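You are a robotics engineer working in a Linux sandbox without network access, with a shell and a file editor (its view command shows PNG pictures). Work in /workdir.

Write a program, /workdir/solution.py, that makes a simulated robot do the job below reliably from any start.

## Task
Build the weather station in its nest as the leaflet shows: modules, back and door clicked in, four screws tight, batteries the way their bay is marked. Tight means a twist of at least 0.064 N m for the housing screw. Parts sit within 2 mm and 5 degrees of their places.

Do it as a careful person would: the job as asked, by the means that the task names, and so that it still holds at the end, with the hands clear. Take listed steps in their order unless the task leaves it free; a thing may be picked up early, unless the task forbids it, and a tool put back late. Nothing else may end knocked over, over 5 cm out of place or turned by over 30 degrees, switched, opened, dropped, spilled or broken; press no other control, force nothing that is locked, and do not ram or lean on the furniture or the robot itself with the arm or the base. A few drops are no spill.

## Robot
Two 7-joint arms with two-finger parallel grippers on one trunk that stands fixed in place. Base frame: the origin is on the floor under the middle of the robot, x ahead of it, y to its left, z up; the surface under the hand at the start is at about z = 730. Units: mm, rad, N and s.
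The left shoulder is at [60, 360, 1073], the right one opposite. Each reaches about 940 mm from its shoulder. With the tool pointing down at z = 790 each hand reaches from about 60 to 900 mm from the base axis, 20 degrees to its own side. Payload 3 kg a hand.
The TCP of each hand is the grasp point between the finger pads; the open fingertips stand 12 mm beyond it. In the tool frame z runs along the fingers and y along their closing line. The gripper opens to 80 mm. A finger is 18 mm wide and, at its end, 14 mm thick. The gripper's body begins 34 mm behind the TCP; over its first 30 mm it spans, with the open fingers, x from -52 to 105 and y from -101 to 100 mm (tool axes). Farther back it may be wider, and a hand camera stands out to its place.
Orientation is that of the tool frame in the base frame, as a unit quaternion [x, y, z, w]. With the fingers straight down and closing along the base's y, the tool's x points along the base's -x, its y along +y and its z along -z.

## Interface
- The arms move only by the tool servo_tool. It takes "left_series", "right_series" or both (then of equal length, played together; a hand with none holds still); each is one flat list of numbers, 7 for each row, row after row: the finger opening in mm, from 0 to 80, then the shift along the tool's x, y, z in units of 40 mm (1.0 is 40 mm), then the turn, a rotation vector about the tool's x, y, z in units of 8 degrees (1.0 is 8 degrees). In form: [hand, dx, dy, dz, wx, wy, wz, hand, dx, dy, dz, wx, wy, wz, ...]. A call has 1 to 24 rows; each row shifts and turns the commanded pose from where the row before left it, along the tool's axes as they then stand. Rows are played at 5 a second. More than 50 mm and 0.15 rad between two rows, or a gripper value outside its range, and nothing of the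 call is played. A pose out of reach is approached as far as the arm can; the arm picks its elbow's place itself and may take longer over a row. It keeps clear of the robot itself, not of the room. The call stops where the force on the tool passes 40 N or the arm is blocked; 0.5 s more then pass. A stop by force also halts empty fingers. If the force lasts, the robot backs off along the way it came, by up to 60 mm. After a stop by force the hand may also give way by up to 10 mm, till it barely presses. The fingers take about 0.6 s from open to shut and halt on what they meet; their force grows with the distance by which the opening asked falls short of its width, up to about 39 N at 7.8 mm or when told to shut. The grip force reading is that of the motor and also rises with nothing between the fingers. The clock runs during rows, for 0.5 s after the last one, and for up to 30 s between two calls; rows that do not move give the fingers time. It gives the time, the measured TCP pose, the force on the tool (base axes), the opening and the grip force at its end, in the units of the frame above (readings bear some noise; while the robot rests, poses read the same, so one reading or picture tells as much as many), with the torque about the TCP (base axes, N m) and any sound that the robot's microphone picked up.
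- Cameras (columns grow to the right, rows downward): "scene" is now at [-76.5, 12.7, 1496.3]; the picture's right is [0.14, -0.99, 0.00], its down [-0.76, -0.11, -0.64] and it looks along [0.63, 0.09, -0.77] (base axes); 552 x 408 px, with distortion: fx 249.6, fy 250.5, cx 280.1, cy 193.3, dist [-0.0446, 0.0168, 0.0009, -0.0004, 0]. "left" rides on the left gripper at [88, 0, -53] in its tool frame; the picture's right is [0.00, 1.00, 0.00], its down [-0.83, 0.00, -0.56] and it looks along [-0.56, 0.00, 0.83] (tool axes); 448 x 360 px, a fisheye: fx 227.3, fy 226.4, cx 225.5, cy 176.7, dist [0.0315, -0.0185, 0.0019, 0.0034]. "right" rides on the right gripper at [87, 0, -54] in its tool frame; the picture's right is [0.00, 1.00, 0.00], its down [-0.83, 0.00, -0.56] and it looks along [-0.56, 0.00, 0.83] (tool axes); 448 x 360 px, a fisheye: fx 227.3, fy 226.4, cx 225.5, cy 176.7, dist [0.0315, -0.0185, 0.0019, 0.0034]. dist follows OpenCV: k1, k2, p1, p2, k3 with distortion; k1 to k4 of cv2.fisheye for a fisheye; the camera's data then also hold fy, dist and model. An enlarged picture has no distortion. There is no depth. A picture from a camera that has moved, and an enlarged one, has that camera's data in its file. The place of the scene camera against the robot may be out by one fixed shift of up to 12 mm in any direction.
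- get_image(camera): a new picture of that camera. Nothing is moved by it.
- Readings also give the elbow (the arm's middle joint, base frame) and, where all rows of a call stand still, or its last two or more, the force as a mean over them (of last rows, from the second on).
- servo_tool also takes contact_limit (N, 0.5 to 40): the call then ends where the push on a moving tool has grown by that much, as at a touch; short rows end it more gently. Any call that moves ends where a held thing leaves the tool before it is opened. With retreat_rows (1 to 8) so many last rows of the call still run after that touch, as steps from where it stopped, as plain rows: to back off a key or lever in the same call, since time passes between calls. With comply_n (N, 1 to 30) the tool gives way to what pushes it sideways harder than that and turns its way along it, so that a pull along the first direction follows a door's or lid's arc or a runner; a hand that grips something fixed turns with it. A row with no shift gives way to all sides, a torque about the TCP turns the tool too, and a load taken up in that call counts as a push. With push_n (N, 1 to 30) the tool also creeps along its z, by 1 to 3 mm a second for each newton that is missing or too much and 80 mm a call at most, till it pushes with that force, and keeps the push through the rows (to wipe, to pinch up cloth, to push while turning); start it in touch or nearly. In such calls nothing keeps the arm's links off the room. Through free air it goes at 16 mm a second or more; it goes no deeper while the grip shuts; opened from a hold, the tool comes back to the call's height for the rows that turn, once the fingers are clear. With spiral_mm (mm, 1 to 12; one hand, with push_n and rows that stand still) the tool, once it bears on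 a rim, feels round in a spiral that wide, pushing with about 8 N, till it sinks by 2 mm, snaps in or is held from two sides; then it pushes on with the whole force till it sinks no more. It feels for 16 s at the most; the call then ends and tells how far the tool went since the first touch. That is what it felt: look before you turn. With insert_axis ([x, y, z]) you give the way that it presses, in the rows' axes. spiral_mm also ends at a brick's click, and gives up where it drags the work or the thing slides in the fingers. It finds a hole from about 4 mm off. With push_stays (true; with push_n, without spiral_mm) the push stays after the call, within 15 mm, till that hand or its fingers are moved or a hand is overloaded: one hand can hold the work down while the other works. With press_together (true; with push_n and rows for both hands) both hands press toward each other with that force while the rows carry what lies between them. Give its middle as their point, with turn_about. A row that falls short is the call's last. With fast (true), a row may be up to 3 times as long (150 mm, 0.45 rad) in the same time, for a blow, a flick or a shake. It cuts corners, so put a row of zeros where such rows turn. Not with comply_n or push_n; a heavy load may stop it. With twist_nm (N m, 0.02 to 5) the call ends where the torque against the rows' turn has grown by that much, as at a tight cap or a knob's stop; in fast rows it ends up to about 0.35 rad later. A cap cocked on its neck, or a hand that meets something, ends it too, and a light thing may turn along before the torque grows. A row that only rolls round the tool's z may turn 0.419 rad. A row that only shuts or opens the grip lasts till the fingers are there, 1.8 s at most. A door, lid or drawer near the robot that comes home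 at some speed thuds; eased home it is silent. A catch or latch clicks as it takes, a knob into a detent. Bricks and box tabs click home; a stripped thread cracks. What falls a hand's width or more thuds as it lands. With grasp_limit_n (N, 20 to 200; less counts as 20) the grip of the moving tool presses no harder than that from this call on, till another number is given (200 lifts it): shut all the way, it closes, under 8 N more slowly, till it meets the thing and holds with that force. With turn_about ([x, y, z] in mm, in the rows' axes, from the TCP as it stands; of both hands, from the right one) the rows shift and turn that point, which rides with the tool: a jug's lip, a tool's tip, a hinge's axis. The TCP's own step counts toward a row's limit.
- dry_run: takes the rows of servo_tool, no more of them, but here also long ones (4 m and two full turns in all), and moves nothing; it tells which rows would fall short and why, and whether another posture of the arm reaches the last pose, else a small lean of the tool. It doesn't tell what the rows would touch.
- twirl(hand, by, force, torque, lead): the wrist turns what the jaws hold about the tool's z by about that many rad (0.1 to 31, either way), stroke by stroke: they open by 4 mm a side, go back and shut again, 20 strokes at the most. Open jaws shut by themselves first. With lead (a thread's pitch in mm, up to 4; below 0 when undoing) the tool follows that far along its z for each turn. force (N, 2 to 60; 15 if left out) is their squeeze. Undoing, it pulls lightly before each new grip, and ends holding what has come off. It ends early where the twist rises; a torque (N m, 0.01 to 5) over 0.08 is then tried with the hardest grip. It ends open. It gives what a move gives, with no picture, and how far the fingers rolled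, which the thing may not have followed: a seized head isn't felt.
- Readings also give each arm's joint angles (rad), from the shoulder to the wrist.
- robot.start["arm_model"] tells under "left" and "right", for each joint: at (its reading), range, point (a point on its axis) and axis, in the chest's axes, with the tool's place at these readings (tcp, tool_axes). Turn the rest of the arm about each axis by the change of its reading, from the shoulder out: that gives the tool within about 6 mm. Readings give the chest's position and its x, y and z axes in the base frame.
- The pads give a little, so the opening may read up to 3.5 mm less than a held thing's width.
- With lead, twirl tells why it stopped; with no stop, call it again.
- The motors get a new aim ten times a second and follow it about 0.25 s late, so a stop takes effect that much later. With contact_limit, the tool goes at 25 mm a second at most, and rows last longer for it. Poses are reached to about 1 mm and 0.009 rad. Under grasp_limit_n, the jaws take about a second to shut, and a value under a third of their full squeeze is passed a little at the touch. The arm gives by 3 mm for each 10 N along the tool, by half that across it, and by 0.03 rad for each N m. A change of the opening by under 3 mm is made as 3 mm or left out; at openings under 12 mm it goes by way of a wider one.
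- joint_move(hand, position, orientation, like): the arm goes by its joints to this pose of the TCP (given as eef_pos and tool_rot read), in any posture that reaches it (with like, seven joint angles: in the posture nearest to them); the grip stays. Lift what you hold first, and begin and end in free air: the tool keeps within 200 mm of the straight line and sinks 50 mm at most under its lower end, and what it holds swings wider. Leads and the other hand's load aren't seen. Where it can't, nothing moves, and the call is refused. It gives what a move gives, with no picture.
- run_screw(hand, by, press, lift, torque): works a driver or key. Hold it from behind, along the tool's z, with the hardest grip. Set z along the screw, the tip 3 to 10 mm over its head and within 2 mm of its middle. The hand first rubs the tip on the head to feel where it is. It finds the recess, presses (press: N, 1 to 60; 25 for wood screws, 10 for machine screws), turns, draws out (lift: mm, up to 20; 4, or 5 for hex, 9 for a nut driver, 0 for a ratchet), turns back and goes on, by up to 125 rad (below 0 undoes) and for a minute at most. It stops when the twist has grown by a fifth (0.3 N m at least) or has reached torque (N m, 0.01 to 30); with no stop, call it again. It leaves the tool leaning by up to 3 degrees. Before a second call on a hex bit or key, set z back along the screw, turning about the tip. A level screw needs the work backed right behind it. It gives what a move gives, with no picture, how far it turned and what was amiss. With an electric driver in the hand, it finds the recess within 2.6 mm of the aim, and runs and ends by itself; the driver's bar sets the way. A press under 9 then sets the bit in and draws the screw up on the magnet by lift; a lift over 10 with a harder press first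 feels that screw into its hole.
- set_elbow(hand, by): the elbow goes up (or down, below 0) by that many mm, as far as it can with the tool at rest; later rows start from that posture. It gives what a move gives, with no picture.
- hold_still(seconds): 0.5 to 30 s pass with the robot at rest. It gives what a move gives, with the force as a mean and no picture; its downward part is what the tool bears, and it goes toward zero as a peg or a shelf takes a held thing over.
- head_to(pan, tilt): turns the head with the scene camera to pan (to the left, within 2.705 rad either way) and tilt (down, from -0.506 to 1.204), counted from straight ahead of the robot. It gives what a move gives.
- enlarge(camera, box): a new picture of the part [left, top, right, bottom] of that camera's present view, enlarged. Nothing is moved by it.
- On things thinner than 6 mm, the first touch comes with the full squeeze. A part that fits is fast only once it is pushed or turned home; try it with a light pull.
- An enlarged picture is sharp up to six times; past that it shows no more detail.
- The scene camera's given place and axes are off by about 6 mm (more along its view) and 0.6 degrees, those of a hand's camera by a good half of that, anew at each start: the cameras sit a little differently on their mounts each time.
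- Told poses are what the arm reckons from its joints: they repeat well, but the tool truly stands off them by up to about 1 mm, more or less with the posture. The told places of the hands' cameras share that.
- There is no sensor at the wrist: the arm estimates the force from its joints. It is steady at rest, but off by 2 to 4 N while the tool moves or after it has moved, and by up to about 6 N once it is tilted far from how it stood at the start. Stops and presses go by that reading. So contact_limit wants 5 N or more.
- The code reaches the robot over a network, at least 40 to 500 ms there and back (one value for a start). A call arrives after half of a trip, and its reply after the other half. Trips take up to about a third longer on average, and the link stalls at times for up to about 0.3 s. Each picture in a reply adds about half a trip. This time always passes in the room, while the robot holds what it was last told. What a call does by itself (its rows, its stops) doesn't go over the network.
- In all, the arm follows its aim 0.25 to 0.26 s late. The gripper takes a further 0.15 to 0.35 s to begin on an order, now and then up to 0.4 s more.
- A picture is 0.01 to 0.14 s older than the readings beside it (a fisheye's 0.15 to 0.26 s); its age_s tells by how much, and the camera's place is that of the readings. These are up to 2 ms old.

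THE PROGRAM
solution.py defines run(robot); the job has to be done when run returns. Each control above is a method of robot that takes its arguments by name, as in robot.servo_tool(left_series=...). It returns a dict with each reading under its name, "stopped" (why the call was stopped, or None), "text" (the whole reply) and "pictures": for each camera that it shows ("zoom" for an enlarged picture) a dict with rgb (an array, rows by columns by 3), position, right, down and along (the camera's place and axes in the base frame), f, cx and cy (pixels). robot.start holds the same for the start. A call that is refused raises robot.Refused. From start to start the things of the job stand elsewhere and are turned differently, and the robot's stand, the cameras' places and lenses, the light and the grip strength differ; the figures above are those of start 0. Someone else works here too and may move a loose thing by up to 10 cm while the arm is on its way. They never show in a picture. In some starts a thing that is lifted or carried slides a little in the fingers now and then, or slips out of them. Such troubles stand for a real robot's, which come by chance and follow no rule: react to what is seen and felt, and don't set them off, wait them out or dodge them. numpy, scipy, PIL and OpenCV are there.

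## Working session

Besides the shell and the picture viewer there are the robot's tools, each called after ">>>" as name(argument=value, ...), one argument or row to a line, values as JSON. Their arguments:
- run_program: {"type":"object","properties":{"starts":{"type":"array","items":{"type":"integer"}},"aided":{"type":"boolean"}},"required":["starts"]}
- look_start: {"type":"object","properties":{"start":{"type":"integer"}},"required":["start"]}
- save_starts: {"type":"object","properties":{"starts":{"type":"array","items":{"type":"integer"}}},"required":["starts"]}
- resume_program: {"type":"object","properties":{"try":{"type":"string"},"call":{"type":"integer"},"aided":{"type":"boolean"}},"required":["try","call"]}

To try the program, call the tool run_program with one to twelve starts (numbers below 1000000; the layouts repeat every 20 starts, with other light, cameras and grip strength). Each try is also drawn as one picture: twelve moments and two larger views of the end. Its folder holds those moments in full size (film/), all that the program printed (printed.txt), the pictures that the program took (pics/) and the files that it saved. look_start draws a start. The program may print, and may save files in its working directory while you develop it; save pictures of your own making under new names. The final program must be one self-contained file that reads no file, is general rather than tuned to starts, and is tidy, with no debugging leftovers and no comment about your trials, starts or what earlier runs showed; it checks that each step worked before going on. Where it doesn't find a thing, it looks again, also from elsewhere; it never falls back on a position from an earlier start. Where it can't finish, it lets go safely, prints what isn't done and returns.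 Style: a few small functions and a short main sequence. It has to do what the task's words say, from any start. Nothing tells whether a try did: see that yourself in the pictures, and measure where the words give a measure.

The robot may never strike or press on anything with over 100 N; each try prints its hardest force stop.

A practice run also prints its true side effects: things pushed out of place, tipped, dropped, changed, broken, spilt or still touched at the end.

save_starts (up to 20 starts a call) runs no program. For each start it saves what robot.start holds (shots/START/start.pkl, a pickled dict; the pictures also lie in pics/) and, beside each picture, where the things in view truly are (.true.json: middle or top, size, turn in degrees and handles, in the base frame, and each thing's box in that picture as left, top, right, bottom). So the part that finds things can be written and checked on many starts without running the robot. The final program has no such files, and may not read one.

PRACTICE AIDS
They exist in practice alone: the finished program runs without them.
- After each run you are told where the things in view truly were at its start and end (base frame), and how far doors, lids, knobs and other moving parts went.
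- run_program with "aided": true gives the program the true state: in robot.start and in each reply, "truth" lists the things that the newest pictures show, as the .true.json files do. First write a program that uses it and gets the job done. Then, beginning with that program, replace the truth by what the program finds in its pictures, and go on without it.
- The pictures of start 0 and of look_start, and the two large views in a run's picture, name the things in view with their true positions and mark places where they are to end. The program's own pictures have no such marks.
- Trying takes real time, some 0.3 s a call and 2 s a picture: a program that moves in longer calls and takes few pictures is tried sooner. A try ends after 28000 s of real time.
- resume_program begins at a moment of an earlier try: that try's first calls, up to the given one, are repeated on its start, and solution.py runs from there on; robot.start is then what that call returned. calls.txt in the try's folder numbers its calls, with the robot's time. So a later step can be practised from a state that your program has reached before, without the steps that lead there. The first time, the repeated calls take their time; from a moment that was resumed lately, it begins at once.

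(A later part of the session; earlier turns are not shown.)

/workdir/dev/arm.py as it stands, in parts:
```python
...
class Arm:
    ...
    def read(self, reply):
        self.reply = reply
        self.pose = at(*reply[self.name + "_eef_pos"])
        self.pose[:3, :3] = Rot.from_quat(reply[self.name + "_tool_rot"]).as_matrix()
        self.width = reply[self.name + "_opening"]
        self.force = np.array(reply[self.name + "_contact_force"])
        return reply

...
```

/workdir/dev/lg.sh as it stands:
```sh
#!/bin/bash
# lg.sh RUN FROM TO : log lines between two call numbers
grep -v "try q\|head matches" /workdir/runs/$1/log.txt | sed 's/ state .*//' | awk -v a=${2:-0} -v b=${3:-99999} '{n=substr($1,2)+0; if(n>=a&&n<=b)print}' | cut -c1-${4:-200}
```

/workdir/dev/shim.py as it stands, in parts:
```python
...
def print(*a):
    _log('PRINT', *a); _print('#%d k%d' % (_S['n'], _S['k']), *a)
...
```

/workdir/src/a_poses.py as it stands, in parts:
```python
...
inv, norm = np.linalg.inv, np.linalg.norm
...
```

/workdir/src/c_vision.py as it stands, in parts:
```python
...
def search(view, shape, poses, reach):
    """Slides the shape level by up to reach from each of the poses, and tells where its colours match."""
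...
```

```bash
cd /workdir && dev/lg.sh 069_start521 130 380 190 | grep -v "servo_tool\|hand matches" | cut -c1-170 | head -50; echo; dev/lg.sh 069_start521 480 560 190 | grep -v "servo_tool"
```

```text
#138 237s   identify left BACK s0.16 q0.13 [676.4 464.3 736. ] lean[-1.9  1.1] yaw-178.8 TRUE d=[ -4.4 128.7  -2. ] yaw-88.0 tilt0
#146 253s   identify left BACK s0.11 q0.08 [686.7 606.7 734.8] lean[-0.7 11.6] yaw-7.4 TRUE d=[  8.1 270.9  -3.4] yaw-88.0 tilt0
#156 275s   identify left BACK s0.12 q0.18 [617.9  74.9 736.3] lean[-0.  -0.1] yaw-0.0 TRUE d=[ -63.1 -261.    -1.7] yaw-88.0 tilt0
#164 290s   identify left BACK s0.11 q0.13 [616.7  36.2 741.4] lean[ 2.6 -1.2] yaw-0.3 TRUE d=[ -64.6 -300.3    3.4] yaw-88.0 tilt0
#174 311s   identify left BACK s0.09 q0.15 [618.3  74.9 738.6] lean[ 1.6 -0.3] yaw-0.2 TRUE d=[ -62.8 -261.4    0.6] yaw-88.0 tilt0
#184 333s   identify left BACK s0.11 q0.19 [844.4 150.8 735.7] lean[-5.  -3.8] yaw171.6 TRUE d=[ 162.6 -184.3   -2.4] yaw-88.0 tilt0
#192 348s   identify left BACK s0.10 q0.07 [827.2 -27.1 745. ] lean[  4.2 -17.9] yaw-162.0 TRUE d=[ 142.6 -364.     6.4] yaw-88.0 tilt0
#200 364s   identify left BACK s0.09 q0.07 [838.3  71.6 728.6] lean[-4.7  0.7] yaw-37.2 TRUE d=[ 157.5 -263.4   -9.5] yaw-88.0 tilt0
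#213 395s   identify right BACK s0.09 q0.04 [824.1 -78.2 736.7] lean[-1.9 17. ] yaw-10.3 TRUE d=[ 146.6 -413.8   -1.9] yaw-88.0 tilt0
#224 422s   identify left BACK s0.10 q0.10 [629.5 356.9 734.3] lean[7.4 3.7] yaw-47.2 TRUE d=[-50.7  19.4  -3.8] yaw-88.0 tilt0
#232 439s   identify left BACK s0.09 q0.06 [583.7 170.7 729.1] lean[-8.1 -2.6] yaw-91.2 TRUE d=[ -97.8 -163.6   -9. ] yaw-88.0 tilt0
#242 459s   identify left BACK s0.45 q0.86 [681.3 336.2 737.6] lean[-0.  -0.2] yaw2.2 TRUE d=[ 0.2  0.2 -0.4] yaw-88.0 tilt0
#250 473s   fit locate FRONT q0.83 moved [-0.1  0.  -0. ] [-0.  0. -0.] [617.7  75.  745. ] lean[-0.  0.] yaw-0.0 TRUE d=[-0.2  0.1  1.4] yaw-90.0 tilt0
#250 473s  TAKE back fit left pitch 0 placer left twist 42 stretch 544 open 80 cost 0.5 crowd 0.00
#259 485s   fit take BACK q0.84 moved [-0.3 -0.3 -0.2] [-0.1  0.3  0.1] [680.9 335.8 737.5] lean[-0.2  0.1] yaw2.3 TRUE d=[-0.1 -0.1 -0.5] yaw-88.0 tilt0
#271 502s   lower left left -0.4 err [ 0.1 -0.4 -0.4] [-0.1  0.1  0. ] [680.6 345.5 759. ] lean[-0.1  0.1] yaw-88 F [0.6, 0.2, 0.4]
#272 504s   gripped left back fit w 71.1 slip [ 0.3  0.  -0.4] [ 0.  -0.1  0. ]
#274 505s   fit check_load BACK q0.87 moved [ 0.2 -0.3 -0. ] [-0.   0.3  0. ]
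#274 505s     slip [ 0.5 -0.3 -0.5] [-0.   0.2  0. ] w 71.1 TRUE d=[-0.2  0.1 -0.5] yaw-88.0 tilt0
#276 509s   fit check_load BACK q0.93 moved [ 0.2 -0.3 -0.1] [0.  0.3 0. ]
#276 509s     slip [ 0.5 -0.3 -0.5] [0.  0.2 0. ] w 71.1 TRUE d=[ 0.   0.6 -0.5] yaw-75.0 tilt0
#283 518s   lower left left 1.0 err [0.4 0.5 1. ] [0.1 0.  0.1] [618.5  85.  778.4] lean[-0.2 -0. ] yaw-90 F [0.6, 0.8, 2.3]
#294 533s   lower left left 1.8 err [ 0.6 -0.2  1.8] [ 0.4 -0.  -0.2] [618.4  94.8 793.7] lean[ 0.3 -0. ] yaw-90 F [0.9, 0.8, 1.4]
#303 555s MOUNT 1 battery
#319 570s   identify right BATTERY s0.32 q0.75 [ 602.4 -329.2  745.3] lean[-38.4 -81.1] yaw-117.4 TRUE d=[-0.9 -0.   0.3] yaw155.0 tilt0
#323 577s   fit locate BACK q0.95 moved [ 0.6 -0.3  0.2] [-0.1 -0.   0.1] [618.4  74.7 756.2] lean[-0.1 -0. ] yaw0.1 TRUE d=[-0.6 -0.2  0.2] yaw-90.0 tilt0
#323 577s  TAKE battery fit right pitch 0 placer right twist 74 stretch 469 open 24 cost 0.7 crowd 0.00
#328 586s   fit take BATTERY q0.88 moved [ 0.4 -0.1 -0.8] [-0.4 -0.4 -0.2] [ 602.8 -329.2  744.5] lean[-38.9 -81.4] yaw-117.4 TRUE d=[-0.5 -0.1 -0.5] yaw155.0 tilt0
#340 602s   lower right left 0.3 err [ 0.3 -0.4  0.3] [ 0.2 -0.3  0.3] [ 603.1 -329.6  755.1] lean[ 0.2 -0.3] yaw-25 F [2.8, 0.9, 2.1]
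#341 603s   gripped right battery fit w 12.9 slip [0.7 0.  0.6] [0.  0.1 0. ]
#343 605s   fit check_load BATTERY q0.78 moved [-0.2  0.3 -0.8] [-0.   0.3  0.3]
#343 605s     slip [ 0.5  0.3 -0.2] [-0.   0.4  0.3] w 12.9 TRUE d=[-0.6  0.5  0.2] yaw155.0 tilt0
#345 610s   fit check_load BATTERY q0.94 moved [ 0.1  0.3 -1. ] [-0.   0.6  0.2]
#345 610s     slip [ 0.8  0.3 -0.3] [-0.   0.7  0.2] w 12.9 TRUE d=[-1.1 -0.9  0.3] yaw-105.0 tilt7
#352 619s   lower right left 0.3 err [-0.9  0.4  0.3] [-0.5 -0.1  0.1] [608.6 143.2 794.6] lean[ 7.1 -0.1] yaw90 F [1.8, 4.8, 1.4]
#353 620s INJECTED hang 4.517700642425571
#363 636s   lower right left 11.2 err [-0.2 -0.6 11.2] [-0.1  0.1  0.2] [611.  140.6 800.8] lean[-0.2  0.1] yaw0 F [-0.1, 1.4, 3.7]
#373 655s   lower left left -0.7 err [-0.8 -0.2 -0.7] [-0.1  0.1 -0.1] [608.4 160.  792.8] lean[-0.1  0.1] yaw-90 F [0.3, -0.2, 0.3]
#374 657s   gripped left battery shift w 12.9 slip [ 0.3  0.  -0.6] [-0.  -0.4  0. ]
#374 657s   LIFTED OUT
#374 657s NOT FAST
#374 657s PRINT Trying again: the battery is not fast in its seat.

#482 823s   lower left left 0.5 err [0.8 0.1 0.5] [ 0.1 -0.4 -0.3] [725.8 -61.6 755.3] lean[ 0.1 -0.4] yaw64 F [0.2, 0.5, 0.6]
#483 825s   gripped left battery fit w 12.9 slip [0.5 0.  0.3] [ 0.  -0.4  0. ]
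#485 826s   fit check_load BATTERY q0.86 moved [-0.3 -0.2  0.2] [-0.   0.3  0. ]
#485 826s     slip [ 0.2 -0.2  0.6] [-0.  -0.1  0. ] w 12.9 TRUE d=[ 0.1  1.  -0.5] yaw64.0 tilt0
#487 832s   fit check_load BATTERY q0.75 moved [ 0.1 -0.3 -0.1] [ 0.   0.8 -0.2]
#487 832s     slip [ 0.6 -0.3  0.2] [ 0.   0.4 -0.2] w 12.9 TRUE d=[ 0.2 -0.1  0.3] yaw-74.0 tilt7
#494 842s   lower left left 0.2 err [ 0.2 -0.2  0.2] [-0.2 -0.1 -0.1] [627.2 141.6 794.8] lean[ 6.2 -0.1] yaw-90 F [0.1, -0.3, 1.0]
#495 843s INJECTED hang 5.716366437827821
#505 858s   lower left left 10.9 err [-0.3 -0.7 10.9] [ 0.4 -0.2  0.1] [624.4 140.7 800.4] lean[ 0.2 -0.2] yaw0 F [1.0, -1.1, 3.9]
#514 873s   lower left left 10.7 err [ 0.1 -0.  10.8] [0.1 0.2 0.2] [626.7 160.3 804.3] lean[0.1 0.2] yaw-90 F [-1.4, 0.3, 4.8]
#516 876s PRINT Trying again: the battery was not gripped.
#518 882s MOUNT 2 battery
#523 890s   lower left left 15.2 err [-0.4  0.1 15.3] [ 0.4 -0.3  0. ] [624.3 141.5 804.8] lean[ 0.2 -0.3] yaw0 F [-1.1, 0.2, 3.0]
#533 906s   lower left left 0.2 err [0.4 0.9 0.2] [ 0.  -0.3 -0.2] [627.  161.2 793.7] lean[-0.  -0.3] yaw-90 F [0.3, -0.1, 1.2]
#535 909s PRINT Trying again: the battery was not gripped.
#538 917s     joint_move left  [380.2, 518.2, 951.4] F [0.1, -0.2, 1.0] T [-0.02, -0.23, 0.06] 
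#538 917s MOUNT 2 battery
#546 929s   lower left left -0.7 err [-0.6 -0.4 -0.7] [ 0.1 -0.1 -0.1] [624.1 141.  788.8] lean[ 0.  -0.1] yaw0 F [0.4, 0.9, 1.5]
#554 946s NOT FAST
#554 946s PRINT Trying again: the battery is not fast in its seat.
#556 948s MOUNT 2 battery
#558 951s   hand matches 0.31[748. 213.] 0.27[735. 209.] 0.25[721. 206.] 0.22[708. 202.]
```

```bash
cd /workdir && dev/lg.sh 069_start517 385 720 190 | grep -v "servo_tool\|hand matches" | cut -c1-170 | head -80
```

```text
#387 536s   lower left left -0.6 err [ 0.2 -0.3 -0.6] [ 0.3 -0.2  0.2] [ 464.8 -142.   754.7] lean[ 0.3 -0.2] yaw-71 F [1.0, -0.7, 1.0]
#388 537s   gripped left battery fit w 12.8 slip [ 0.3  0.  -0.5] [ 0.  -0.3  0. ]
#390 538s   fit check_load BATTERY q0.89 moved [-0.2  0.3  0.2] [-0.  -0.1 -0.1]
#390 538s     slip [ 0.1  0.3 -0.3] [-0.  -0.4 -0.1] w 12.8 TRUE d=[-0.  1.  0.] yaw108.0 tilt0
#393 545s   fit check_load BATTERY q0.92 moved [0.1 0.3 0. ] [-0.   0.1  0.1]
#393 545s     slip [ 0.4  0.3 -0.5] [-0.  -0.1  0.1] w 12.8 TRUE d=[-0.6 -0.9 -0.2] yaw-105.0 tilt7
#400 553s   lower left left 0.3 err [0.2 0.9 0.3] [ 0.   0.1 -0. ] [626.4 193.4 794.4] lean[6.9 0.2] yaw90 F [1.8, -0.5, 2.0]
#401 554s INJECTED hang 4.461394960344585
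#411 567s   lower left left 10.8 err [-0.  -0.3 11. ] [ 0.1 -0.2 -0.4] [623.9 190.8 800.6] lean[ 0.1 -0. ] yaw-0 F [2.2, -2.0, 6.8]
#420 580s   lower left left 11.5 err [ 0.7 -0.1 11.4] [ 0.2 -0.3  0.2] [626.6 210.  805. ] lean[ 0.2 -0.3] yaw-90 F [1.8, 0.3, 5.2]
#422 583s PRINT Trying again: the battery was not gripped.
#423 587s MOUNT 2 battery
#429 596s   lower left left 11.8 err [ 0.1 -1.  12.3] [ 0.3 -0.1 -0.4] [624.  190.1 801.9] lean[0.3 0.1] yaw-0 F [4.1, -1.2, 2.8]
#438 608s   lower left left -0.7 err [-0.1  0.8 -0.7] [-0.1 -0.2 -0. ] [625.8 210.9 792.9] lean[-0.1 -0.2] yaw-90 F [2.7, -1.2, 3.1]
#440 611s PRINT Trying again: the battery was not gripped.
#443 618s     joint_move left  [378.0, 518.5, 951.2] F [1.1, -0.9, 1.9] T [-0.07, 0.09, 0.12] 
#443 618s MOUNT 2 battery
#451 629s   lower left left -0.3 err [ 0.6 -0.2 -0.3] [ 0.3  0.  -0.1] [624.5 190.9 789.3] lean[0.3 0.2] yaw-0 F [2.1, -0.9, 2.3]
#459 643s NOT FAST
#459 643s PRINT Trying again: the battery is not fast in its seat.
#461 646s MOUNT 2 battery
#467 653s   identify left BATTERY s1.00 q0.32 [624.  192.  774.7] lean[104.    3.7] yaw2.5 TRUE d=[19.1 -2.3  4.6] yaw-88.0 tilt54
#471 659s   identify left BATTERY s0.32 q0.59 [623.3 236.2 785.5] lean[ 38.2 -84.6] yaw-63.9 TRUE d=[ 2.   0.  -1.6] yaw-157.0 tilt60
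#471 659s   identify left BATTERY s0.31 q0.67 [621.  236.1 787.2] lean[ 33.9 -82.9] yaw-80.6 TRUE d=[-0.4  0.   0.2] yaw-157.0 tilt60
#471 659s   identify left BATTERY s0.30 q0.23 [637.9 236.7 745.8] lean[ -0.2 -79.7] yaw-87.8 TRUE d=[ 16.6   0.7 -41.1] yaw-157.0 tilt60
#473 667s  TAKE battery shift left pitch 0 placer None twist 40 stretch 493 open 57 cost 10.1 crowd 0.24
#478 675s   fit take BATTERY q0.63 moved [ 0.  -0.1 -0. ] [-0.2  0.1 -0.3] [621.  236.1 787.1] lean[ 33.4 -82.9] yaw-80.8 TRUE d=[-0.3 -0.1  0.2] yaw-157.0 tilt60
#490 688s   lower left left 0.0 err [-0.5 -0.5  0. ] [-0.1  0.4 -0. ] [621.1 235.3 792.8] lean[-0.1  0.4] yaw-98 F [1.6, -0.7, 3.5]
#491 690s   gripped left battery shift w 49.0 slip [ 0.5 -0.  -0. ] [ 0.  -0.1  0. ]
#493 691s   fit check_load BATTERY q0.72 moved [-0.4  0.4 -0.1] [-0.1  0.7  0.1]
#493 691s     slip [ 0.1  0.5 -0.1] [-0.1  0.6  0.1] w 49.0 TRUE d=[-0.8 -0.2  0.3] yaw-157.0 tilt60
#500 700s   lower left left 0.7 err [ 0.4 -0.7  0.7] [ 0.  -0.  -0.1] [616.9 -76.1 750.6] lean[-0.6 -0.1] yaw-83 F [-0.3, -0.9, 5.1]
#509 716s   identify right BATTERY s0.00 q0.75 [616.8 -75.9 744.9] lean[ 56.5 -70.3] yaw-62.5 TRUE d=[-0.4 -0.1 -0.1] yaw-142.0 tilt60
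#509 716s   identify right BATTERY s0.57 q0.75 [616.8 -75.9 744.9] lean[ 56.4 -70.3] yaw-49.4 TRUE d=[-0.5 -0.1 -0.1] yaw-142.0 tilt60
#511 721s  TAKE battery shift right pitch 0 placer None twist 33 stretch 549 open 23 cost 2.8 crowd 0.00
#516 729s   fit take BATTERY q0.65 moved [-0.   0.2  0.1] [ 0.4  0.3 -0.2] [616.8 -75.7 745. ] lean[ 56.2 -70.5] yaw-63.3 TRUE d=[-0.5  0.   0. ] yaw-142.0 tilt60
#528 742s   lower right left 0.1 err [-0.3  0.4  0.1] [0.2 0.1 0.1] [616.2 -75.5 751. ] lean[0.2 0.1] yaw39 F [-1.1, 0.1, -0.3]
#529 744s   gripped right battery shift w 13.0 slip [-0.1  0.  -0.3] [-0.  -0.3 -0. ]
#531 745s   fit check_load BATTERY q0.91 moved [-0.   0.1 -0.1] [-0.   0.2  0.1]
#531 745s     slip [-0.1  0.1 -0.4] [-0.  -0.2  0.1] w 13.0 TRUE d=[-0.7  0.1  0.1] yaw-141.0 tilt60
#538 754s   lower right left 0.8 err [-0.5  0.   0.8] [ 0.2  0.3 -0.1] [615.9 -75.3 750.5] lean[0.1 0.3] yaw72 F [-0.6, -0.1, 3.2]
#546 765s   identify right BATTERY s0.00 q0.78 [616.3 -75.6 745.1] lean[ 86.  -27.4] yaw-24.6 TRUE d=[-0.8 -1.   0.1] yaw-108.0 tilt60
#546 765s   identify right BATTERY s0.53 q0.77 [616.3 -75.6 745.1] lean[ 86.  -27.4] yaw-15.3 TRUE d=[-0.8 -1.   0.1] yaw-108.0 tilt60
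#551 775s   fit locate BACK q0.93 moved [-1.5  1.8 -0.4] [ 0.1 -0.1  0.9] [615.2 126.4 755.8] lean[0.1 0.1] yaw0.9 TRUE d=[ 0.2  0.4 -0.2] yaw-89.0 tilt0
#551 775s  TAKE battery fit left pitch 0 placer left twist 25 stretch 628 open 24 cost 0.6 crowd 0.00
#556 782s   fit take BATTERY q0.74 moved [-0.1  0.2 -0.3] [-0.3 -0.7 -0.3] [616.2 -75.5 744.8] lean[ 85.7 -27.8] yaw-24.1 TRUE d=[-0.9 -0.8 -0.2] yaw-108.0 tilt60
#568 795s   lower left left 0.5 err [0.5 0.1 0.5] [ 0.3  0.1 -0.3] [616.5 -75.3 755.4] lean[0.3 0.1] yaw-108 F [1.5, -1.0, 1.4]
#569 796s   gripped left battery fit w 12.8 slip [-0.2 -0.   0.7] [-0.  -0.2  0. ]
#571 798s   fit check_load BATTERY q0.88 moved [-0.3  0.3 -0.4] [-0.  -0.2 -0. ]
#571 798s     slip [-0.5  0.3  0.3] [-0.  -0.4 -0. ] w 12.8 TRUE d=[-0.4 -0.8  0.1] yaw-108.0 tilt60
#573 801s   fit check_load BATTERY q0.77 moved [-0.2  0.2 -0.4] [-0.  -0.3 -0.2]
#573 801s     slip [-0.5  0.2  0.3] [-0.  -0.5 -0.2] w 12.8 TRUE d=[ 0.5 -0.5 -0.3] yaw-74.0 tilt58
#580 809s   lower left left 0.1 err [-0.1  0.3  0.1] [-0.   0.1  0.2] [623.  194.5 794.7] lean[7.5 0.3] yaw-89 F [1.3, -1.1, 2.4]
#591 824s   lower left left 0.3 err [0.1 0.1 0.3] [0.1 0.1 0.2] [621.4 193.  789.7] lean[0.2 0.2] yaw1 F [1.4, 0.5, 7.3]
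#592 825s MOUNT 3 battery door
#609 840s   identify right DOOR s0.67 q0.89 [ 533.2 -109.8  745.6] lean[-0.2  0.6] yaw0.0 TRUE d=[ 0.2  0.2 -0.4] yaw-90.0 tilt0
#614 850s   fit locate BACK q0.92 moved [-0.1 -1.   0.2] [-0.   0.  -0.1] [615.1 125.4 755.9] lean[0.1 0.1] yaw0.8 TRUE d=[-0.9  0.4 -0.1] yaw-89.0 tilt0
#614 850s  TAKE battery door fit left pitch 0 placer left twist 0 stretch 588 open 13 cost 2.3 crowd 0.02
#619 857s   fit take DOOR q0.96 moved [-0.4 -0.3  0.9] [ 2.1 -0.6 -0.2] [ 532.7 -110.   746.4] lean[ 1.9 -0. ] yaw179.8 TRUE d=[-0.3 -0.1  0.4] yaw-90.0 tilt0
#631 871s   lower left left -0.1 err [ 0.1 -0.6 -0.1] [0.1 0.1 0.1] [ 532.8 -110.7  760.9] lean[0.1 0.1] yaw-90 F [1.9, 1.1, 2.8]
#632 872s   gripped left battery door fit w 1.7 slip [0.7 0.  0. ] [0.  1.9 0. ]
#634 873s   fit check_load DOOR q0.85 moved [0.3 0.3 0.9] [-0.1 -1.8  0.4]
#634 873s     slip [1.  0.3 0.9] [-0.1  0.1  0.4] w 1.7 TRUE d=[-0.4 -0.3 -0.2] yaw-90.0 tilt0
#636 876s   fit check_load DOOR q0.69 moved [-2.6  0.7 -1.3] [ -0.  -10.    0.6]
#636 876s     slip [-2.   0.7 -1.3] [-0.1 -8.1  0.6] w 1.7 TRUE d=[ 1.3 -2.7  2. ] yaw-74.0 tilt0
#636 876s PRINT Trying again: the battery door has slid in the fingers.
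#639 883s     joint_move left  [514.7, 329.6, 949.0] F [1.6, -0.9, 3.6] T [0.01, 0.12, 0.21] 
#647 894s   lower left left 5.7 err [ 0.3 -0.5  5.8] [0.2 0.3 0.1] [ 618.5 -100.1  755.7] lean[8.2 1.1] yaw-84 F [3.5, -0.7, 4.8]
#649 897s MOUNT 3 battery door
#656 911s   identify right DOOR s0.00 q1.00 [618.2 -96.9 737.7] lean[-0.2  0.5] yaw-174.2 TRUE d=[ 0.2  0.1 -0.3] yaw-84.0 tilt0
#656 911s   identify right DOOR s0.87 q1.00 [618.2 -96.9 737.7] lean[-0.2  0.5] yaw5.8 TRUE d=[ 0.2  0.1 -0.3] yaw-84.0 tilt0
#661 921s   fit locate BACK q0.87 moved [ 0.1  0.1 -0.1] [0. 0. 0.] [615.2 125.5 755.9] lean[0.1 0.2] yaw0.8 TRUE d=[-0.8  0.5 -0.1] yaw-89.0 tilt0
#661 921s  TAKE battery door fit left pitch 0 placer left twist 0 stretch 643 open 13 cost 0.6 crowd 0.00
#666 927s   fit take DOOR q0.99 moved [-0.2 -0.   0.9] [ 1.3 -0.2 -0.1] [618.  -96.9 738.6] lean[1.2 0.3] yaw-174.4 TRUE d=[-0.   0.1  0.6] yaw-84.0 tilt0
#678 941s   lower left left 0.2 err [0.5 0.3 0.2] [0.3 0.  0.5] [618.5 -96.6 753.4] lean[0.3 0. ] yaw-84 F [0.0, -1.0, 0.4]
#679 942s   gripped left battery door fit w 1.7 slip [0.7 0.  0.2] [0.  0.9 0. ]
#681 944s   fit check_load DOOR q1.00 moved [-0.5  0.3  0.9] [-0.  -0.3  0.3]
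#681 944s     slip [0.2 0.3 1.1] [-0.   0.5  0.3] w 1.7 TRUE d=[ 0.4 -0.2 -0.1] yaw-84.0 tilt0
#683 947s   fit check_load DOOR q0.68 moved [-2.9  0.6 -1.5] [ 0.1 -9.5  0.7]
#683 947s     slip [-2.3  0.6 -1.2] [ 0.1 -8.7  0.7] w 1.7 TRUE d=[ 1.3 -3.1  2.7] yaw-74.0 tilt1
```

```bash
cd /workdir && grep -A0 "^#636\|^#683" runs/069_start517/log.txt | cut -c1-150; dev/lg.sh 069_start517 684 720 170; python3 - <<'E'
import cv2,numpy as np,glob
ims=[cv2.imread(f) for n in ('0634','0636','0683') for f in glob.glob(f'/workdir/runs/069_start517/f{n}*')]
cv2.imwrite('/workdir/dev/m.png',np.hstack([cv2.resize(i,None,fx=1.15,fy=1.15) for i in ims]))
E
grep -c "door has slid" runs/0[4-6]*/printed.txt | grep -v ":0"
```

```text
#636 876s       try q0.59 [ 0.6  0.1 14.8] lean[  11.3 -177. ] yaw-82.8
#636 876s       try q0.60 [ 0.4  0.3 15. ] lean[  15.7 -176.7] yaw-79.9
#636 876s       try q0.62 [ 0.5  0.4 16.9] lean[   6.2 -173.8] yaw-86.0
#636 876s       try q0.12 [ 1.5  0.9 21.4] lean[  28.2 -175.4] yaw-73.7
#636 876s       try q0.57 [ 0.6 -0.1 14.5] lean[-101.6 -145.5] yaw-161.0
#636 876s       try q0.64 [ 0.3  0.7 15.5] lean[  89.9 -151.7] yaw-27.7
#636 876s       try q0.55 [ 1.5  0.3 15.7] lean[   7.3 -173.5] yaw-85.1
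#636 876s       try q0.59 [-0.6  0.4 14.4] lean[ 30.1 176.5] yaw-109.6
#636 876s       try q0.49 [ 3.9  0.3 17.1] lean[   2.7 -166.6] yaw-88.2
#636 876s       try q0.69 [-2.4  0.7 13.3] lean[  0.1 171.9] yaw-90.7
#636 876s   fit check_load DOOR q0.69 moved [-2.6  0.7 -1.3] [ -0.  -10.    0.6]
#636 876s     slip [-2.   0.7 -1.3] [-0.1 -8.1  0.6] w 1.7 TRUE d=[ 1.3 -2.7  2. ] yaw-74.0 tilt0
#636 876s PRINT Trying again: the battery door has slid in the fingers.
--
#683 947s       try q0.60 [ 0.3  0.2 15.2] lean[  10.7 -176.8] yaw-83.1
#683 947s       try q0.62 [-0.2  0.4 15.5] lean[   8.5 -177.7] yaw-84.7
#683 947s       try q0.64 [-0.2  0.4 17.2] lean[   1.8 -174.7] yaw-89.1
#683 947s       try q0.11 [ 1.   0.9 22.6] lean[  16.8 -176.7] yaw-81.2
#683 947s       try q0.60 [-0.2  0.  15.5] lean[ -99.9 -146.5] yaw-159.8
#683 947s       try q0.64 [-0.3  0.7 15.4] lean[ 125.3 -125.8] yaw0.7
#683 947s       try q0.57 [ 0.9  0.3 16.2] lean[   4.2 -174.2] yaw-87.3
#683 947s       try q0.64 [-1.2  0.5 14.8] lean[  1.7 178.4] yaw-91.4
#683 947s       try q0.48 [ 3.1  0.1 17.1] lean[   1.6 -168. ] yaw-88.9
#683 947s       try q0.68 [-2.7  0.6 13.3] lean[ -2.6 171.3] yaw-88.9
#683 947s   fit check_load DOOR q0.68 moved [-2.9  0.6 -1.5] [ 0.1 -9.5  0.7]
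#683 947s     slip [-2.3  0.6 -1.2] [ 0.1 -8.7  0.7] w 1.7 TRUE d=[ 1.3 -3.1  2.7] yaw-74.0 tilt1
#683 947s PRINT Trying again: the battery door has slid in the fingers.
#693 962s   lower left left 5.7 err [ 0.  -0.   5.8] [-0.1 -0.5  0. ] [618.1 -74.5 755.9] lean[8.5 0.6] yaw-83 F [3.7, -0.7, 5.3]
#695 965s MOUNT 3 battery door
#698 974s   hand matches 0.89[617. -72.] 0.32[598. 189.] 0.30[617.  77.] 0.27[614. 188.]
#702 979s   identify right DOOR s0.00 q1.00 [617.6 -71.6 737.7] lean[-0.3  0.7] yaw-172.6 TRUE d=[-0.4  0.4 -0.3] yaw-83.0 tilt0
#702 979s   identify right DOOR s0.89 q1.00 [617.6 -71.6 737.7] lean[-0.3  0.7] yaw7.4 TRUE d=[-0.4  0.4 -0.3] yaw-83.0 tilt0
#707 990s   fit locate BACK q0.91 moved [ 0.1 -0.2  0.1] [-0.1 -0.  -0. ] [615.3 125.2 755.9] lean[0.  0.2] yaw0.8 TRUE d=[-0.7  0.3 -0.1] yaw-89.0 tilt0
#707 990s  TAKE battery door fit left pitch 0 placer left twist 0 stretch 628 open 13 cost 0.6 crowd 0.00
#712 996s   fit take DOOR q0.99 moved [-0.1  0.1  0.7] [ 1.6 -0.4 -0.1] [617.5 -71.5 738.4] lean[1.3 0.3] yaw-172.7 TRUE d=[-0.5  0.5  0.4] yaw-83.0 tilt0
#717 1001s PRINT dev cap
#717 1001s PRINT real 820 s, cpu 72 s, sim 1001 s
runs/069_start517/printed.txt:2
```

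View /workdir/dev/m.png

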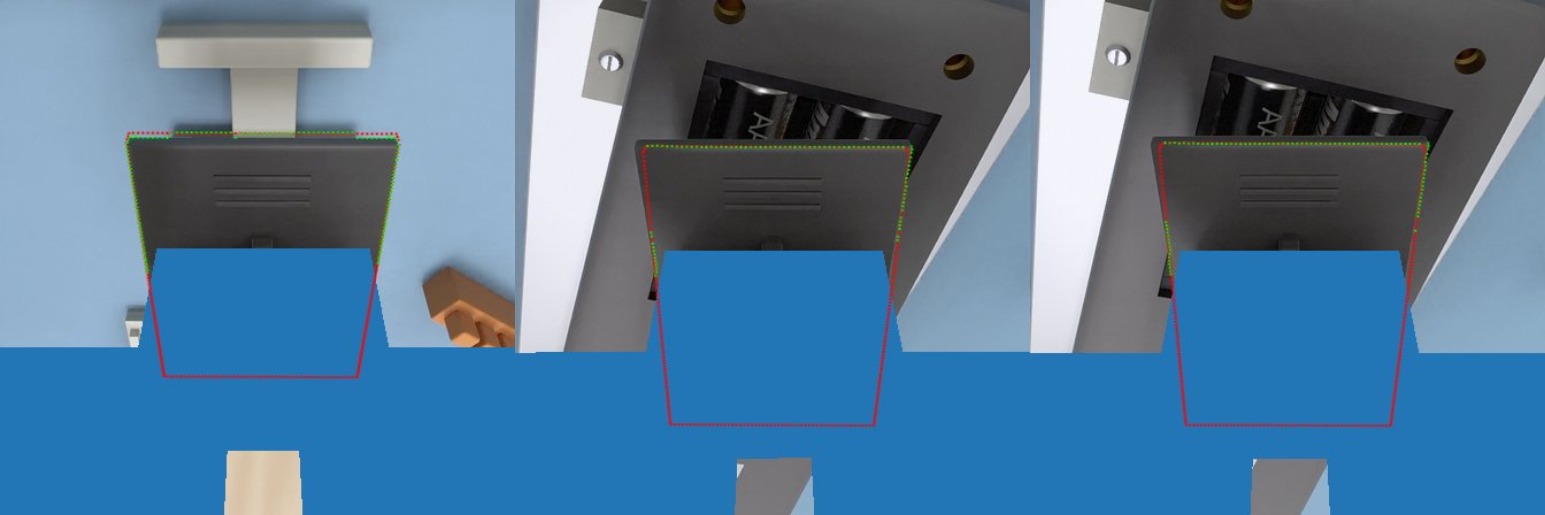

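```bash
cd /workdir && cat src/c_vision.py
```

```text
# ------------------------------------------------- seeing

def tones(rgb):
    """Log brightness and two colour contrasts, which a change of light alters little."""
    r, g, b = np.moveaxis(np.log(np.asarray(rgb, np.float32) / 255 + 0.1), -1, 0)
    return np.stack([(r + g + b) / 3, r - g, (r + g) / 2 - b], -1)


def likeness(image, colour):
    """From 0 to 1. A colour spreads in brightness and in tint; nothing is darker than black or brighter than white."""
    tone = tones(COLOURS[colour])
    light, tint = SPREADS.get(colour, (0.35, 0.08 + 0.2 * norm(tone[1:])))
    off = np.clip(image, np.float32([-1.3, -9, -9]), np.float32([-0.06, 9, 9])) - tone
    return np.exp(-0.5 * ((off / np.float32([light, tint, tint])) ** 2).sum(-1))


def bareness(image, *colours):
    return np.max([likeness(image, colour) for colour in colours], axis=0)


def balance(rgb):
    """The gains that make the mat, the bluest large thing in a picture, look as it should."""
    mat = rgb[tones(rgb)[..., 2] <= np.percentile(tones(rgb)[..., 2], 3)]
    for _ in range(2):
        mat = rgb[likeness(tones(rgb * (COLOURS["mat"] / np.median(mat, axis=0))), "mat") > 0.5]
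    return COLOURS["mat"] / np.median(mat, axis=0)


def balanced(rgb, gain):
    """A colour channel that was driven to its limit is taken to be as bright as any."""
    return np.where(rgb > 245, (rgb * gain).max(-1, keepdims=True), rgb * gain)


def patch(middle, half, grain):
    """A level, square grid of points."""
    offsets = np.arange(-int(half / grain), int(half / grain) + 1) * grain
    return np.dstack(np.broadcast_arrays(offsets, -offsets[:, None], 0)) + middle


class View:
    """A pinhole picture with the pose of its camera; what can't be seen in it is NaN."""

    def __init__(self, image, camera, f, centre):
        self.image, self.camera, self.f, self.centre = image, camera, f, np.array(centre)

    def project(self, points, camera=None):
        seen = apply(inv(self.camera if camera is None else camera), points)
        return seen[..., :2] / np.maximum(seen[..., 2:], 5) * self.f + self.centre

    def grain_at(self, points):
        """Millimetres a pixel at that one of the points which is most in view."""
        middlemost = norm(self.project(points) - np.array(self.image.shape[1::-1]) / 2, axis=1).argmin()
        return max(apply(inv(self.camera), points[middlemost])[2], 50) / self.f

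    def sample(self, pixels):
        return cv2.remap(self.image, pixels.astype(np.float32), None, cv2.INTER_LINEAR, borderValue=(np.nan,) * 3)

    def draw(self, shape, pose):
        """Gives for each pixel the index of the solid in it (or -1), and the solids' outlines from far to near."""
        level = apply(inv(pose), self.camera[:3, 3])[2]
        away = [max(solid.corners[:, 2].min() - level, level - solid.corners[:, 2].max()) for solid in shape]
        index, outlines = np.full(self.image.shape[:2], -1, np.int16), {}
        for k in np.argsort(np.negative(away), kind="stable"):
            pixels = self.project(apply(pose, shape[k].corners)).astype(np.float32)
            hull = cv2.convexHull(pixels, returnPoints=False)[:, 0]
            cv2.fillConvexPoly(index, np.rint(pixels[hull] * 16).astype(np.int32), int(k), shift=4)
            outlines[k] = shape[k].corners[hull]
        return index, outlines

    def hide(self, shape, pose):
        hidden = (self.draw(shape, pose)[0] >= 0).astype(np.uint8)
        self.image[cv2.dilate(hidden, np.ones((5, 5))) > 0] = np.nan

    def from_above(self, middle, half, grain):
        """The view redrawn true to scale (grain in mm a pixel) for the level square round middle."""
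        grid, n = patch(middle, half, grain), int(half / grain)
        dx, dy, height = self.camera[:3, 3] - middle
        camera = at(*self.camera[:3, 3]) @ turn(x=180)
        return View(self.sample(self.project(grid)), camera, height / grain, (n + dx / grain, n - dy / grain))


def extent(shape):
    """The middle of a shape and its radius about it."""
    corners = corners_of(shape)
    middle = (corners.min(0) + corners.max(0)) / 2
    return middle, norm(corners - middle, axis=1).max()


def is_long(shape):
    return extent(shape)[1] > 45


def is_tiny(shape):
    return extent(shape)[1] < 10


def resemblance(like, index, shape):
    """For each place in the likeness maps: how well all colours of the drawn shape stand out there, and
    its silhouette from the bare bench."""
    around = cv2.dilate((index >= 0).astype(np.uint8), np.ones((7, 7))) > 0

    def contrast(image, mask):
        stencil = mask / mask.sum() - (around & ~mask) / (around & ~mask).sum()
        return np.maximum(cv2.matchTemplate(image, np.float32(stencil), cv2.TM_CCORR), 0)

    colours = np.array([solid.colour for solid in shape] + [""])[index]
    masks = {colour: colours == colour for colour in set(like) - {"mirror"} if (colours == colour).sum() > 24}
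    weights = {colour: mask.sum() ** 0.3 for colour, mask in masks.items()}
    mean = sum(weights[c] * np.log(contrast(like[c], masks[c]) + 0.04) for c in masks) / sum(weights.values())
    return np.cbrt(np.exp(2 * mean) * (contrast(like["thing"], index >= 0) + 0.15))


def peaks(scores, poses, grain):
    """Gives (score, pose) of the best places in score maps, one map for each of the poses."""
    best, half = scores.max(0), len(scores[0]) // 2
    rows, columns = np.nonzero((best == cv2.dilate(best, np.ones((31, 31)))) & (best > 0.17))
    return [(best[r, c], at((c - half) * grain, (half - r) * grain) @ poses[scores[:, r, c].argmax()])
            for r, c in zip(rows, columns)]


def search(view, shape, poses, reach):
    """Slides the shape level by up to reach from each of the poses, and tells where its colours match."""
    middle, radius = extent(shape)
    spot, grain = apply(poses[0], middle), max(radius / 22, 0.55)
    small, large = view.from_above(spot, 26 * grain, grain), view.from_above(spot, reach + 26 * grain, grain)
    like = {solid.colour: np.nan_to_num(likeness(large.image, solid.colour)) for solid in shape}
    like["thing"] = np.nan_to_num(1 - bareness(large.image, *BENCH[:2 if "white" in like else 3]))
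    return peaks(np.array([resemblance(like, small.draw(shape, pose)[0], shape) for pose in poses]), poses, grain)


def creases(image, faint):
    """The direction of the edge in each pixel, as a vector of twice its angle; a faint edge gives a short one."""
    gx, gy = (cv2.Sobel(np.nan_to_num(np.float32(image)), cv2.CV_32F, *order) for order in ((1, 0), (0, 1)))
    return np.dstack([gx * gx - gy * gy, 2 * gx * gy]) / (gx * gx + gy * gy + faint ** 2)[..., None]


def trace(view, shape, poses, reach, grain=0.8):
    """Like search, but by the run of the edges alone: for a thing that lies on its own colour."""
    middle, radius = extent(shape)
    small, large = (view.from_above(apply(poses[0], middle), radius + more, grain) for more in (3, reach + 3))
    seen = cv2.GaussianBlur(creases(large.image[..., 0], 0.07), (0, 0), 1)
    drawn = [creases(cv2.GaussianBlur(np.float32(small.draw(shape, pose)[0]), (0, 0), 0.7), 1) for pose in poses]
    scores = [cv2.matchTemplate(seen, stencil, cv2.TM_CCORR) / norm(stencil, axis=2).sum() for stencil in drawn]
    return peaks(np.array(scores), poses, grain)


def aloneness(view, shape, pose):
    """From 0 to 1: how bare the bench is in a band just outside the shape.

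    A tiny one must instead stand out from a band that is even, whatever it lies on, and not be white print."""
    outside = view.draw(shape, pose)[0] < 0
    gap = cv2.distanceTransform(np.uint8(outside), cv2.DIST_L2, 3) * view.grain_at(apply(pose, corners_of(shape)))
    band = view.image[(abs(gap - 2.5) < 1) & np.isfinite(view.image[..., 0])]
    if not len(band) or outside.all():
        return 0.0
    if not is_tiny(shape):
        return np.sqrt(np.mean(bareness(band, *BENCH) > 0.3))
    ground, inside = np.median(band, axis=0), view.image[~outside]
    even = np.mean(norm((band - ground) / (0.25, 0.06, 0.06), axis=1) < 1)
    distinct = np.mean(norm((inside - ground) / (0.15, 0.06, 0.06), axis=1) > 1)
    printed = np.mean((inside[:, 0] > ground[0] + 0.1) & (bareness(inside, "white", "cream") > 0.3))
    return even * min(distinct, 1.6 - 2 * printed)


def outline_points(view, shape, pose, spacing):
    """Points on the visible outlines, with their outward normals and the tones expected on either side."""
    index, outlines = view.draw(shape, pose)
    points, tangents, owners = [], [], []
    for k, corners in outlines.items():
        if shape[k].colour != "mirror":
            loop = np.vstack([corners, corners[:1]])
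            steps = np.diff(loop, axis=0)
            way = np.r_[0, np.cumsum(norm(steps, axis=1))]
            marks = np.arange(spacing / 2, way[-1], spacing)
            points.append(np.stack([np.interp(marks, way, axis) for axis in loop.T], 1))
            tangents.append(steps[np.searchsorted(way, marks) - 1])
            owners += [k] * len(marks)
    points, owners = np.vstack(points), np.array(owners, int)
    pixels = view.project(apply(pose, points))
    along = view.project(apply(pose, points + np.vstack(tangents) / 1000)) - pixels
    normals = along[:, ::-1] * [1, -1] / (norm(along, axis=1, keepdims=True) + 1e-9)
    inside, outside = (index[tuple(np.clip(np.rint(pixels + s * normals), 0, np.array(index.shape[::-1]) - 1)
                                   .astype(int).T[::-1])] for s in (-1.5, 2))
    order = np.r_[np.argsort(list(outlines)), -1]
    tone = np.vstack([tones([COLOURS[solid.colour] for solid in shape]), [np.nan] * 3])
    keep = (inside == owners) & (order[outside] < order[owners]) & (tone[outside] != tone[owners]).any(1)
    return points[keep], normals[keep], tone[owners][keep], tone[outside][keep]


@dataclass
class Edges:
    """Points of a shape, and the lines in a picture on which they were found."""
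    view: View
    points: np.ndarray
    normals: np.ndarray
    found: np.ndarray
    grain: float
    sought: int

    def misfit(self, pose, camera=None):
        return ((self.view.project(apply(pose, self.points), camera) - self.found) * self.normals).sum(1) * self.grain

    def hits(self, pose):
        return (abs(self.misfit(pose)) < 0.25 + self.grain / 2).sum()


def find_edges(view, shape, pose, reach):
    """Looks up to reach mm to either side of the shape's outlines for the step in tone that belongs there."""
    grain = view.grain_at(apply(pose, corners_of(shape)))
    points, normals, inside, outside = outline_points(view, shape, pose, 4 * grain)
    if not len(points):
        return Edges(view, points, normals, normals, grain, 0)
    span = int(reach / grain) + 4
    across, pixels = np.arange(-span, span + 1), view.project(apply(pose, points))
    lines = pixels[:, None] + across[:, None] * normals[:, None]
    profiles = sum(view.sample(lines + s * normals[:, None, ::-1] * [1, -1]) for s in (-1.3, 0, 1.3)) / 3
    seen = np.isfinite(profiles[:, span - 3:span + 4]).all((1, 2))
    contrast = np.where(np.isnan(outside), profiles[:, -3:].mean(1), outside) - inside
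    contrast /= norm(contrast, axis=1, keepdims=True) + 1e-6
    slope = np.nan_to_num((gaussian_filter1d(profiles, 1, axis=1, order=1, truncate=2.5) * contrast[:, None]).sum(2))
    left, mid, right = slope[:, :-2], slope[:, 1:-1], slope[:, 2:]
    foreign = np.nan_to_num(norm(np.roll(profiles, 3, axis=1) - inside[:, None], axis=2), nan=1)
    trust = np.exp(-(across / span) ** 2) / (1 + (2 * foreign) ** 2)
    merit = (mid > left) * (mid >= right) * (mid > 0.02) * np.sqrt(abs(mid)) * trust[:, 1:-1]
    rows = np.nonzero(seen & (merit.max(1) > 0))[0]
    peak = rows, merit[rows].argmax(1)
    offset = across[1:-1][peak[1]] + (right - left)[peak] / (4 * mid - 2 * left - 2 * right)[peak]
    return Edges(view, points[rows], normals[rows], pixels[rows] + offset[:, None] * normals[rows], grain, seen.sum())


def solve(misfits, start, freedom, reach):
    """Least squares in which stray misfits count little, and each picture as much as twelve good to 0.15 mm."""
    for _ in range(4):
        now = misfits(start)
        weights = np.hstack([np.sqrt(12 / max(len(m), 50) / (1 + (4 * m / reach) ** 2)) / 0.15 for m in now])
        slopes = [(np.hstack(misfits(start + step)) - np.hstack(now)) / 0.001 for step in np.eye(len(start)) * 0.001]
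        start = start - np.linalg.lstsq(np.vstack([(slopes * weights).T, np.diag(1 / freedom)]),
                                        np.r_[np.hstack(now) * weights, start / freedom], rcond=None)[0]
    return start


def fit(views, shape, guess, freedom, reaches=(4, 3, 2, 1.2, 0.8, 0.8)):
    """The pose whose outlines suit the views best, and the share of them that is really seen there.

    freedom tells how far the guess may be out in base x, y, z and about them."""
    pivot = at(*apply(guess, extent(shape)[0]))
    six = np.zeros(6)

    def posed(six):
        return pivot @ nudge(six) @ inv(pivot) @ guess

    for reach in reaches:
        edges = [find_edges(view, shape, posed(six), reach) for view in views]
        six = solve(lambda six: [e.misfit(posed(six)) for e in edges], six, freedom, reach)
    return posed(six), sum(e.hits(posed(six)) for e in edges) / max(sum(e.sought for e in edges), 20)


def agreement(views, shape, pose):
    """From 0 to 1: whether the views show the shape's colours where they belong, and each with its outline."""
    drawn = [(view.image, view.draw(shape, pose)[0]) for view in views]
    like = np.hstack([likeness(image[index == k], solid.colour)
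                      for image, index in drawn for k, solid in enumerate(shape)])
    counts = []
    for colour in {solid.colour for solid in shape} - {"mirror"}:
        singled = [solid if solid.colour == colour else Solid("mirror", solid.corners) for solid in shape]
        edges = [find_edges(view, singled, pose, 0.8) for view in views]
        counts.append(np.sum([(e.hits(pose), e.sought) for e in edges], axis=0) + (0.5, 1))
    hits, sought = np.transpose(counts)
    outlined = np.exp(np.average(np.log(hits / sought), weights=np.sqrt(sought)))
    return outlined * min((like > 0.1).sum() / (0.7 * np.isfinite(like).sum() + 1), 1)


def best_fit(views, shape, guesses, freedom, enough=0.65):
    """The fit from the first guess that turns out well enough; a later one must be clearly better to count."""
    best = guesses[0], 0.0
    for guess in guesses:
        if best[1] < enough and (new := fit(views, shape, guess, freedom))[1] > best[1] + 0.08:
            best = new
    return best


def best_match(view, shape, poses, reach):
    if not (matches := search(view, shape, poses, reach)):
        raise Trouble("it is not to be seen")
    return max(matches, key=lambda match: match[0])[1]


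def share_of(views, points, *colours):
    """The share of these points that some view shows in one of the colours, or that none shows at all."""
    shown = np.vstack([view.sample(view.project(points)[None]) for view in views])
    return 1 - np.mean(np.fmax.reduce(bareness(shown, *colours)) < 0.3)


def find_inserts(view, station):
    """The station's brass inserts, each taken to be the middle of the yellow within 17 mm of where it should be."""
    points, found = [], []
    for hole in HOLES:
        pixels = view.project(apply(station, patch((*hole, 32), 17, 0.5)))
        yellow = view.sample(pixels)[..., 2] > 0.4
        if yellow.sum() > 15:
            points += [(*hole, 32)] * 2
            found += [np.median(pixels[yellow], axis=0)] * 2
    normals = np.tile(np.eye(2), (len(points) // 2, 1))
    return Edges(view, np.reshape(points, (-1, 3)), normals, np.reshape(found, (-1, 2)), 150 / view.f, 0)


def calibrate(views, station):
    """The correction to a hand camera's told pose, and the station's pose, from views all round the station."""
    told = [view.camera for view in views]
    freedom = np.array([5, 5, 5, 0.4, 0.4, 0.4, 20, 20, 0.01, 0.1, 0.1, 5])
    twelve = np.zeros(12)

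    def misfits(twelve):
        return [e.misfit(station @ nudge(twelve[6:]), camera @ nudge(twelve[:6])) for e, camera in zip(edges, told)]

    for count, reach in [(4, 40), (8, 20), (12, 10), (12, 5), (12, 1.5), (12, 1.2), (12, 0.8)]:
        pose = station @ nudge(twelve[6:])
        for view, camera in zip(views, told):
            view.camera = camera @ nudge(twelve[:6])
        edges = [find_inserts(view, pose) if reach > 2 else find_edges(view, FRONT, pose, reach)
                 for view in views[:count]]
        twelve = solve(misfits, twelve, freedom, reach)
    return nudge(twelve[:6]), station @ nudge(twelve[6:])
```

```bash
cd /workdir && cat > dev/cl.py <<'E'
import glob,re,numpy as np
np.set_printoptions(precision=2,suppress=True,linewidth=190)
rows={}
for f in sorted(glob.glob('/workdir/runs/0[5-9]*/log.txt')):
    first=True
    L=open(f).read().split('\n')
    for i,l in enumerate(L):
        if ' gripped ' in l: first=True
        m=re.search(r'fit check_load (\w+) q([\d.]+) moved \[([^\]]*)\] \[([^\]]*)\]',l)
        if m:
            t=re.search(r'TRUE d=\[([^\]]*)\]',L[i+1])
            d=[float(x) for x in t[1].split()] if t else [np.nan]*3
            rows.setdefault((m[1],first),[]).append([float(m[2])]+[float(x) for x in m[4].split()]+d); first=False
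for k,v in sorted(rows.items()):
    v=np.array(v); e=np.linalg.norm(v[:,4:6],axis=1)
    print(k,len(v),'q',np.percentile(v[:,0],[0,5,25,50]),'|rot y|',np.percentile(abs(v[:,2]),[50,90,97,100]),'true xy err',np.nanpercentile(e,[50,90,97,100]))
E
python3 dev/cl.py
```

```text
('BACK', False) 89 q [0.41 0.86 0.92 0.93] |rot y| [0.2 0.3 0.4 0.6] true xy err [0.57 1.04 1.46 5.58]
('BACK', True) 90 q [0.39 0.86 0.9  0.92] |rot y| [0.2 0.3 0.4 0.5] true xy err [0.62 1.12 1.46 1.68]
('BACKLIGHT', False) 73 q [0.76 0.85 0.87 0.88] |rot y| [0.1  0.3  0.38 4.4 ] true xy err [0.61 1.16 1.47 1.68]
('BACKLIGHT', True) 74 q [0.74 0.77 0.79 0.81] |rot y| [0.1 0.3 0.5 4.3] true xy err [0.6  0.95 1.31 1.39]
('BATTERY', False) 325 q [0.33 0.67 0.82 0.91] |rot y| [0.6  4.66 6.7  9.7 ] true xy err [0.85 1.56 2.03 2.94]
('BATTERY', True) 184 q [0.18 0.59 0.73 0.85] |rot y| [ 0.4   1.57  5.1  16.1 ] true xy err [  0.86   1.57   1.83 491.32]
('BOARD', False) 65 q [0.75 0.8  0.84 0.87] |rot y| [0.1  0.2  0.22 4.5 ] true xy err [0.78 1.25 1.74 2.55]
('BOARD', True) 65 q [0.79 0.86 0.89 0.92] |rot y| [0.1 0.2 0.3 0.3] true xy err [0.81 1.31 1.71 2.33]
('DOOR', False) 61 q [0.49 0.55 0.64 0.76] |rot y| [ 1.    2.4   4.46 10.  ] true xy err [0.92 1.84 2.53 3.36]
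('DOOR', True) 59 q [0.68 0.72 0.8  0.86] |rot y| [0.7  1.86 2.43 2.9 ] true xy err [0.81 1.46 2.17 2.52]
('DRIVER', False) 502 q [0.15 0.39 0.53 0.59] |rot y| [ 1.   3.4  4.8 10.3] true xy err [2.77 4.26 5.   6.41]
('DRIVER', True) 211 q [0.44 0.52 0.63 0.72] |rot y| [0.5  1.6  2.34 4.1 ] true xy err [1.97 4.41 4.78 5.47]
('GLASS', False) 73 q [0.67 0.79 0.83 0.85] |rot y| [0.3  0.5  1.14 3.8 ] true xy err [0.64 1.16 1.68 1.79]
('GLASS', True) 77 q [0.78 0.85 0.91 0.93] |rot y| [0.1 0.3 0.4 0.6] true xy err [0.63 1.08 1.2  1.82]
('KEYS', False) 73 q [0.63 0.65 0.68 0.72] |rot y| [0.8  1.6  2.27 3.  ] true xy err [0.76 1.49 1.68 2.02]
('KEYS', True) 89 q [0.09 0.2  0.66 0.71] |rot y| [ 0.7   2.14  9.48 14.1 ] true xy err [  0.82 187.18 416.66 432.52]
('PRESSURE', False) 49 q [0.78 0.85 0.91 0.92] |rot y| [0.3  0.8  1.06 1.1 ] true xy err [0.71 1.25 1.5  2.05]
('PRESSURE', True) 96 q [0.37 0.47 0.9  0.94] |rot y| [0.8  1.9  2.53 2.8 ] true xy err [0.7  1.41 1.59 1.97]
('RADIO', False) 63 q [0.76 0.79 0.88 0.91] |rot y| [0.2  0.6  0.91 1.2 ] true xy err [0.74 1.36 1.7  1.8 ]
('RADIO', True) 101 q [0.15 0.22 0.89 0.94] |rot y| [ 0.3  1.1  2.  13.4] true xy err [0.67 1.57 2.58 9.93]
('SCREW', False) 161 q [0.09 0.28 0.38 0.47] |rot y| [0.5 1.2 2.4 3.8] true xy err [0.72 1.8  2.11 2.66]
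('SCREW', True) 618 q [0.   0.   0.   0.39] |rot y| [0.3  1.43 2.2  5.5 ] true xy err [  0.7    1.52   2.13 147.62]
('SPEAKER', False) 94 q [0.87 0.89 0.91 0.93] |rot y| [0.2  0.97 1.36 2.6 ] true xy err [0.64 1.1  1.39 1.91]
('SPEAKER', True) 75 q [0.37 0.43 0.89 0.92] |rot y| [ 0.4   1.38  3.68 18.4 ] true xy err [0.71 1.27 1.62 2.25]
```

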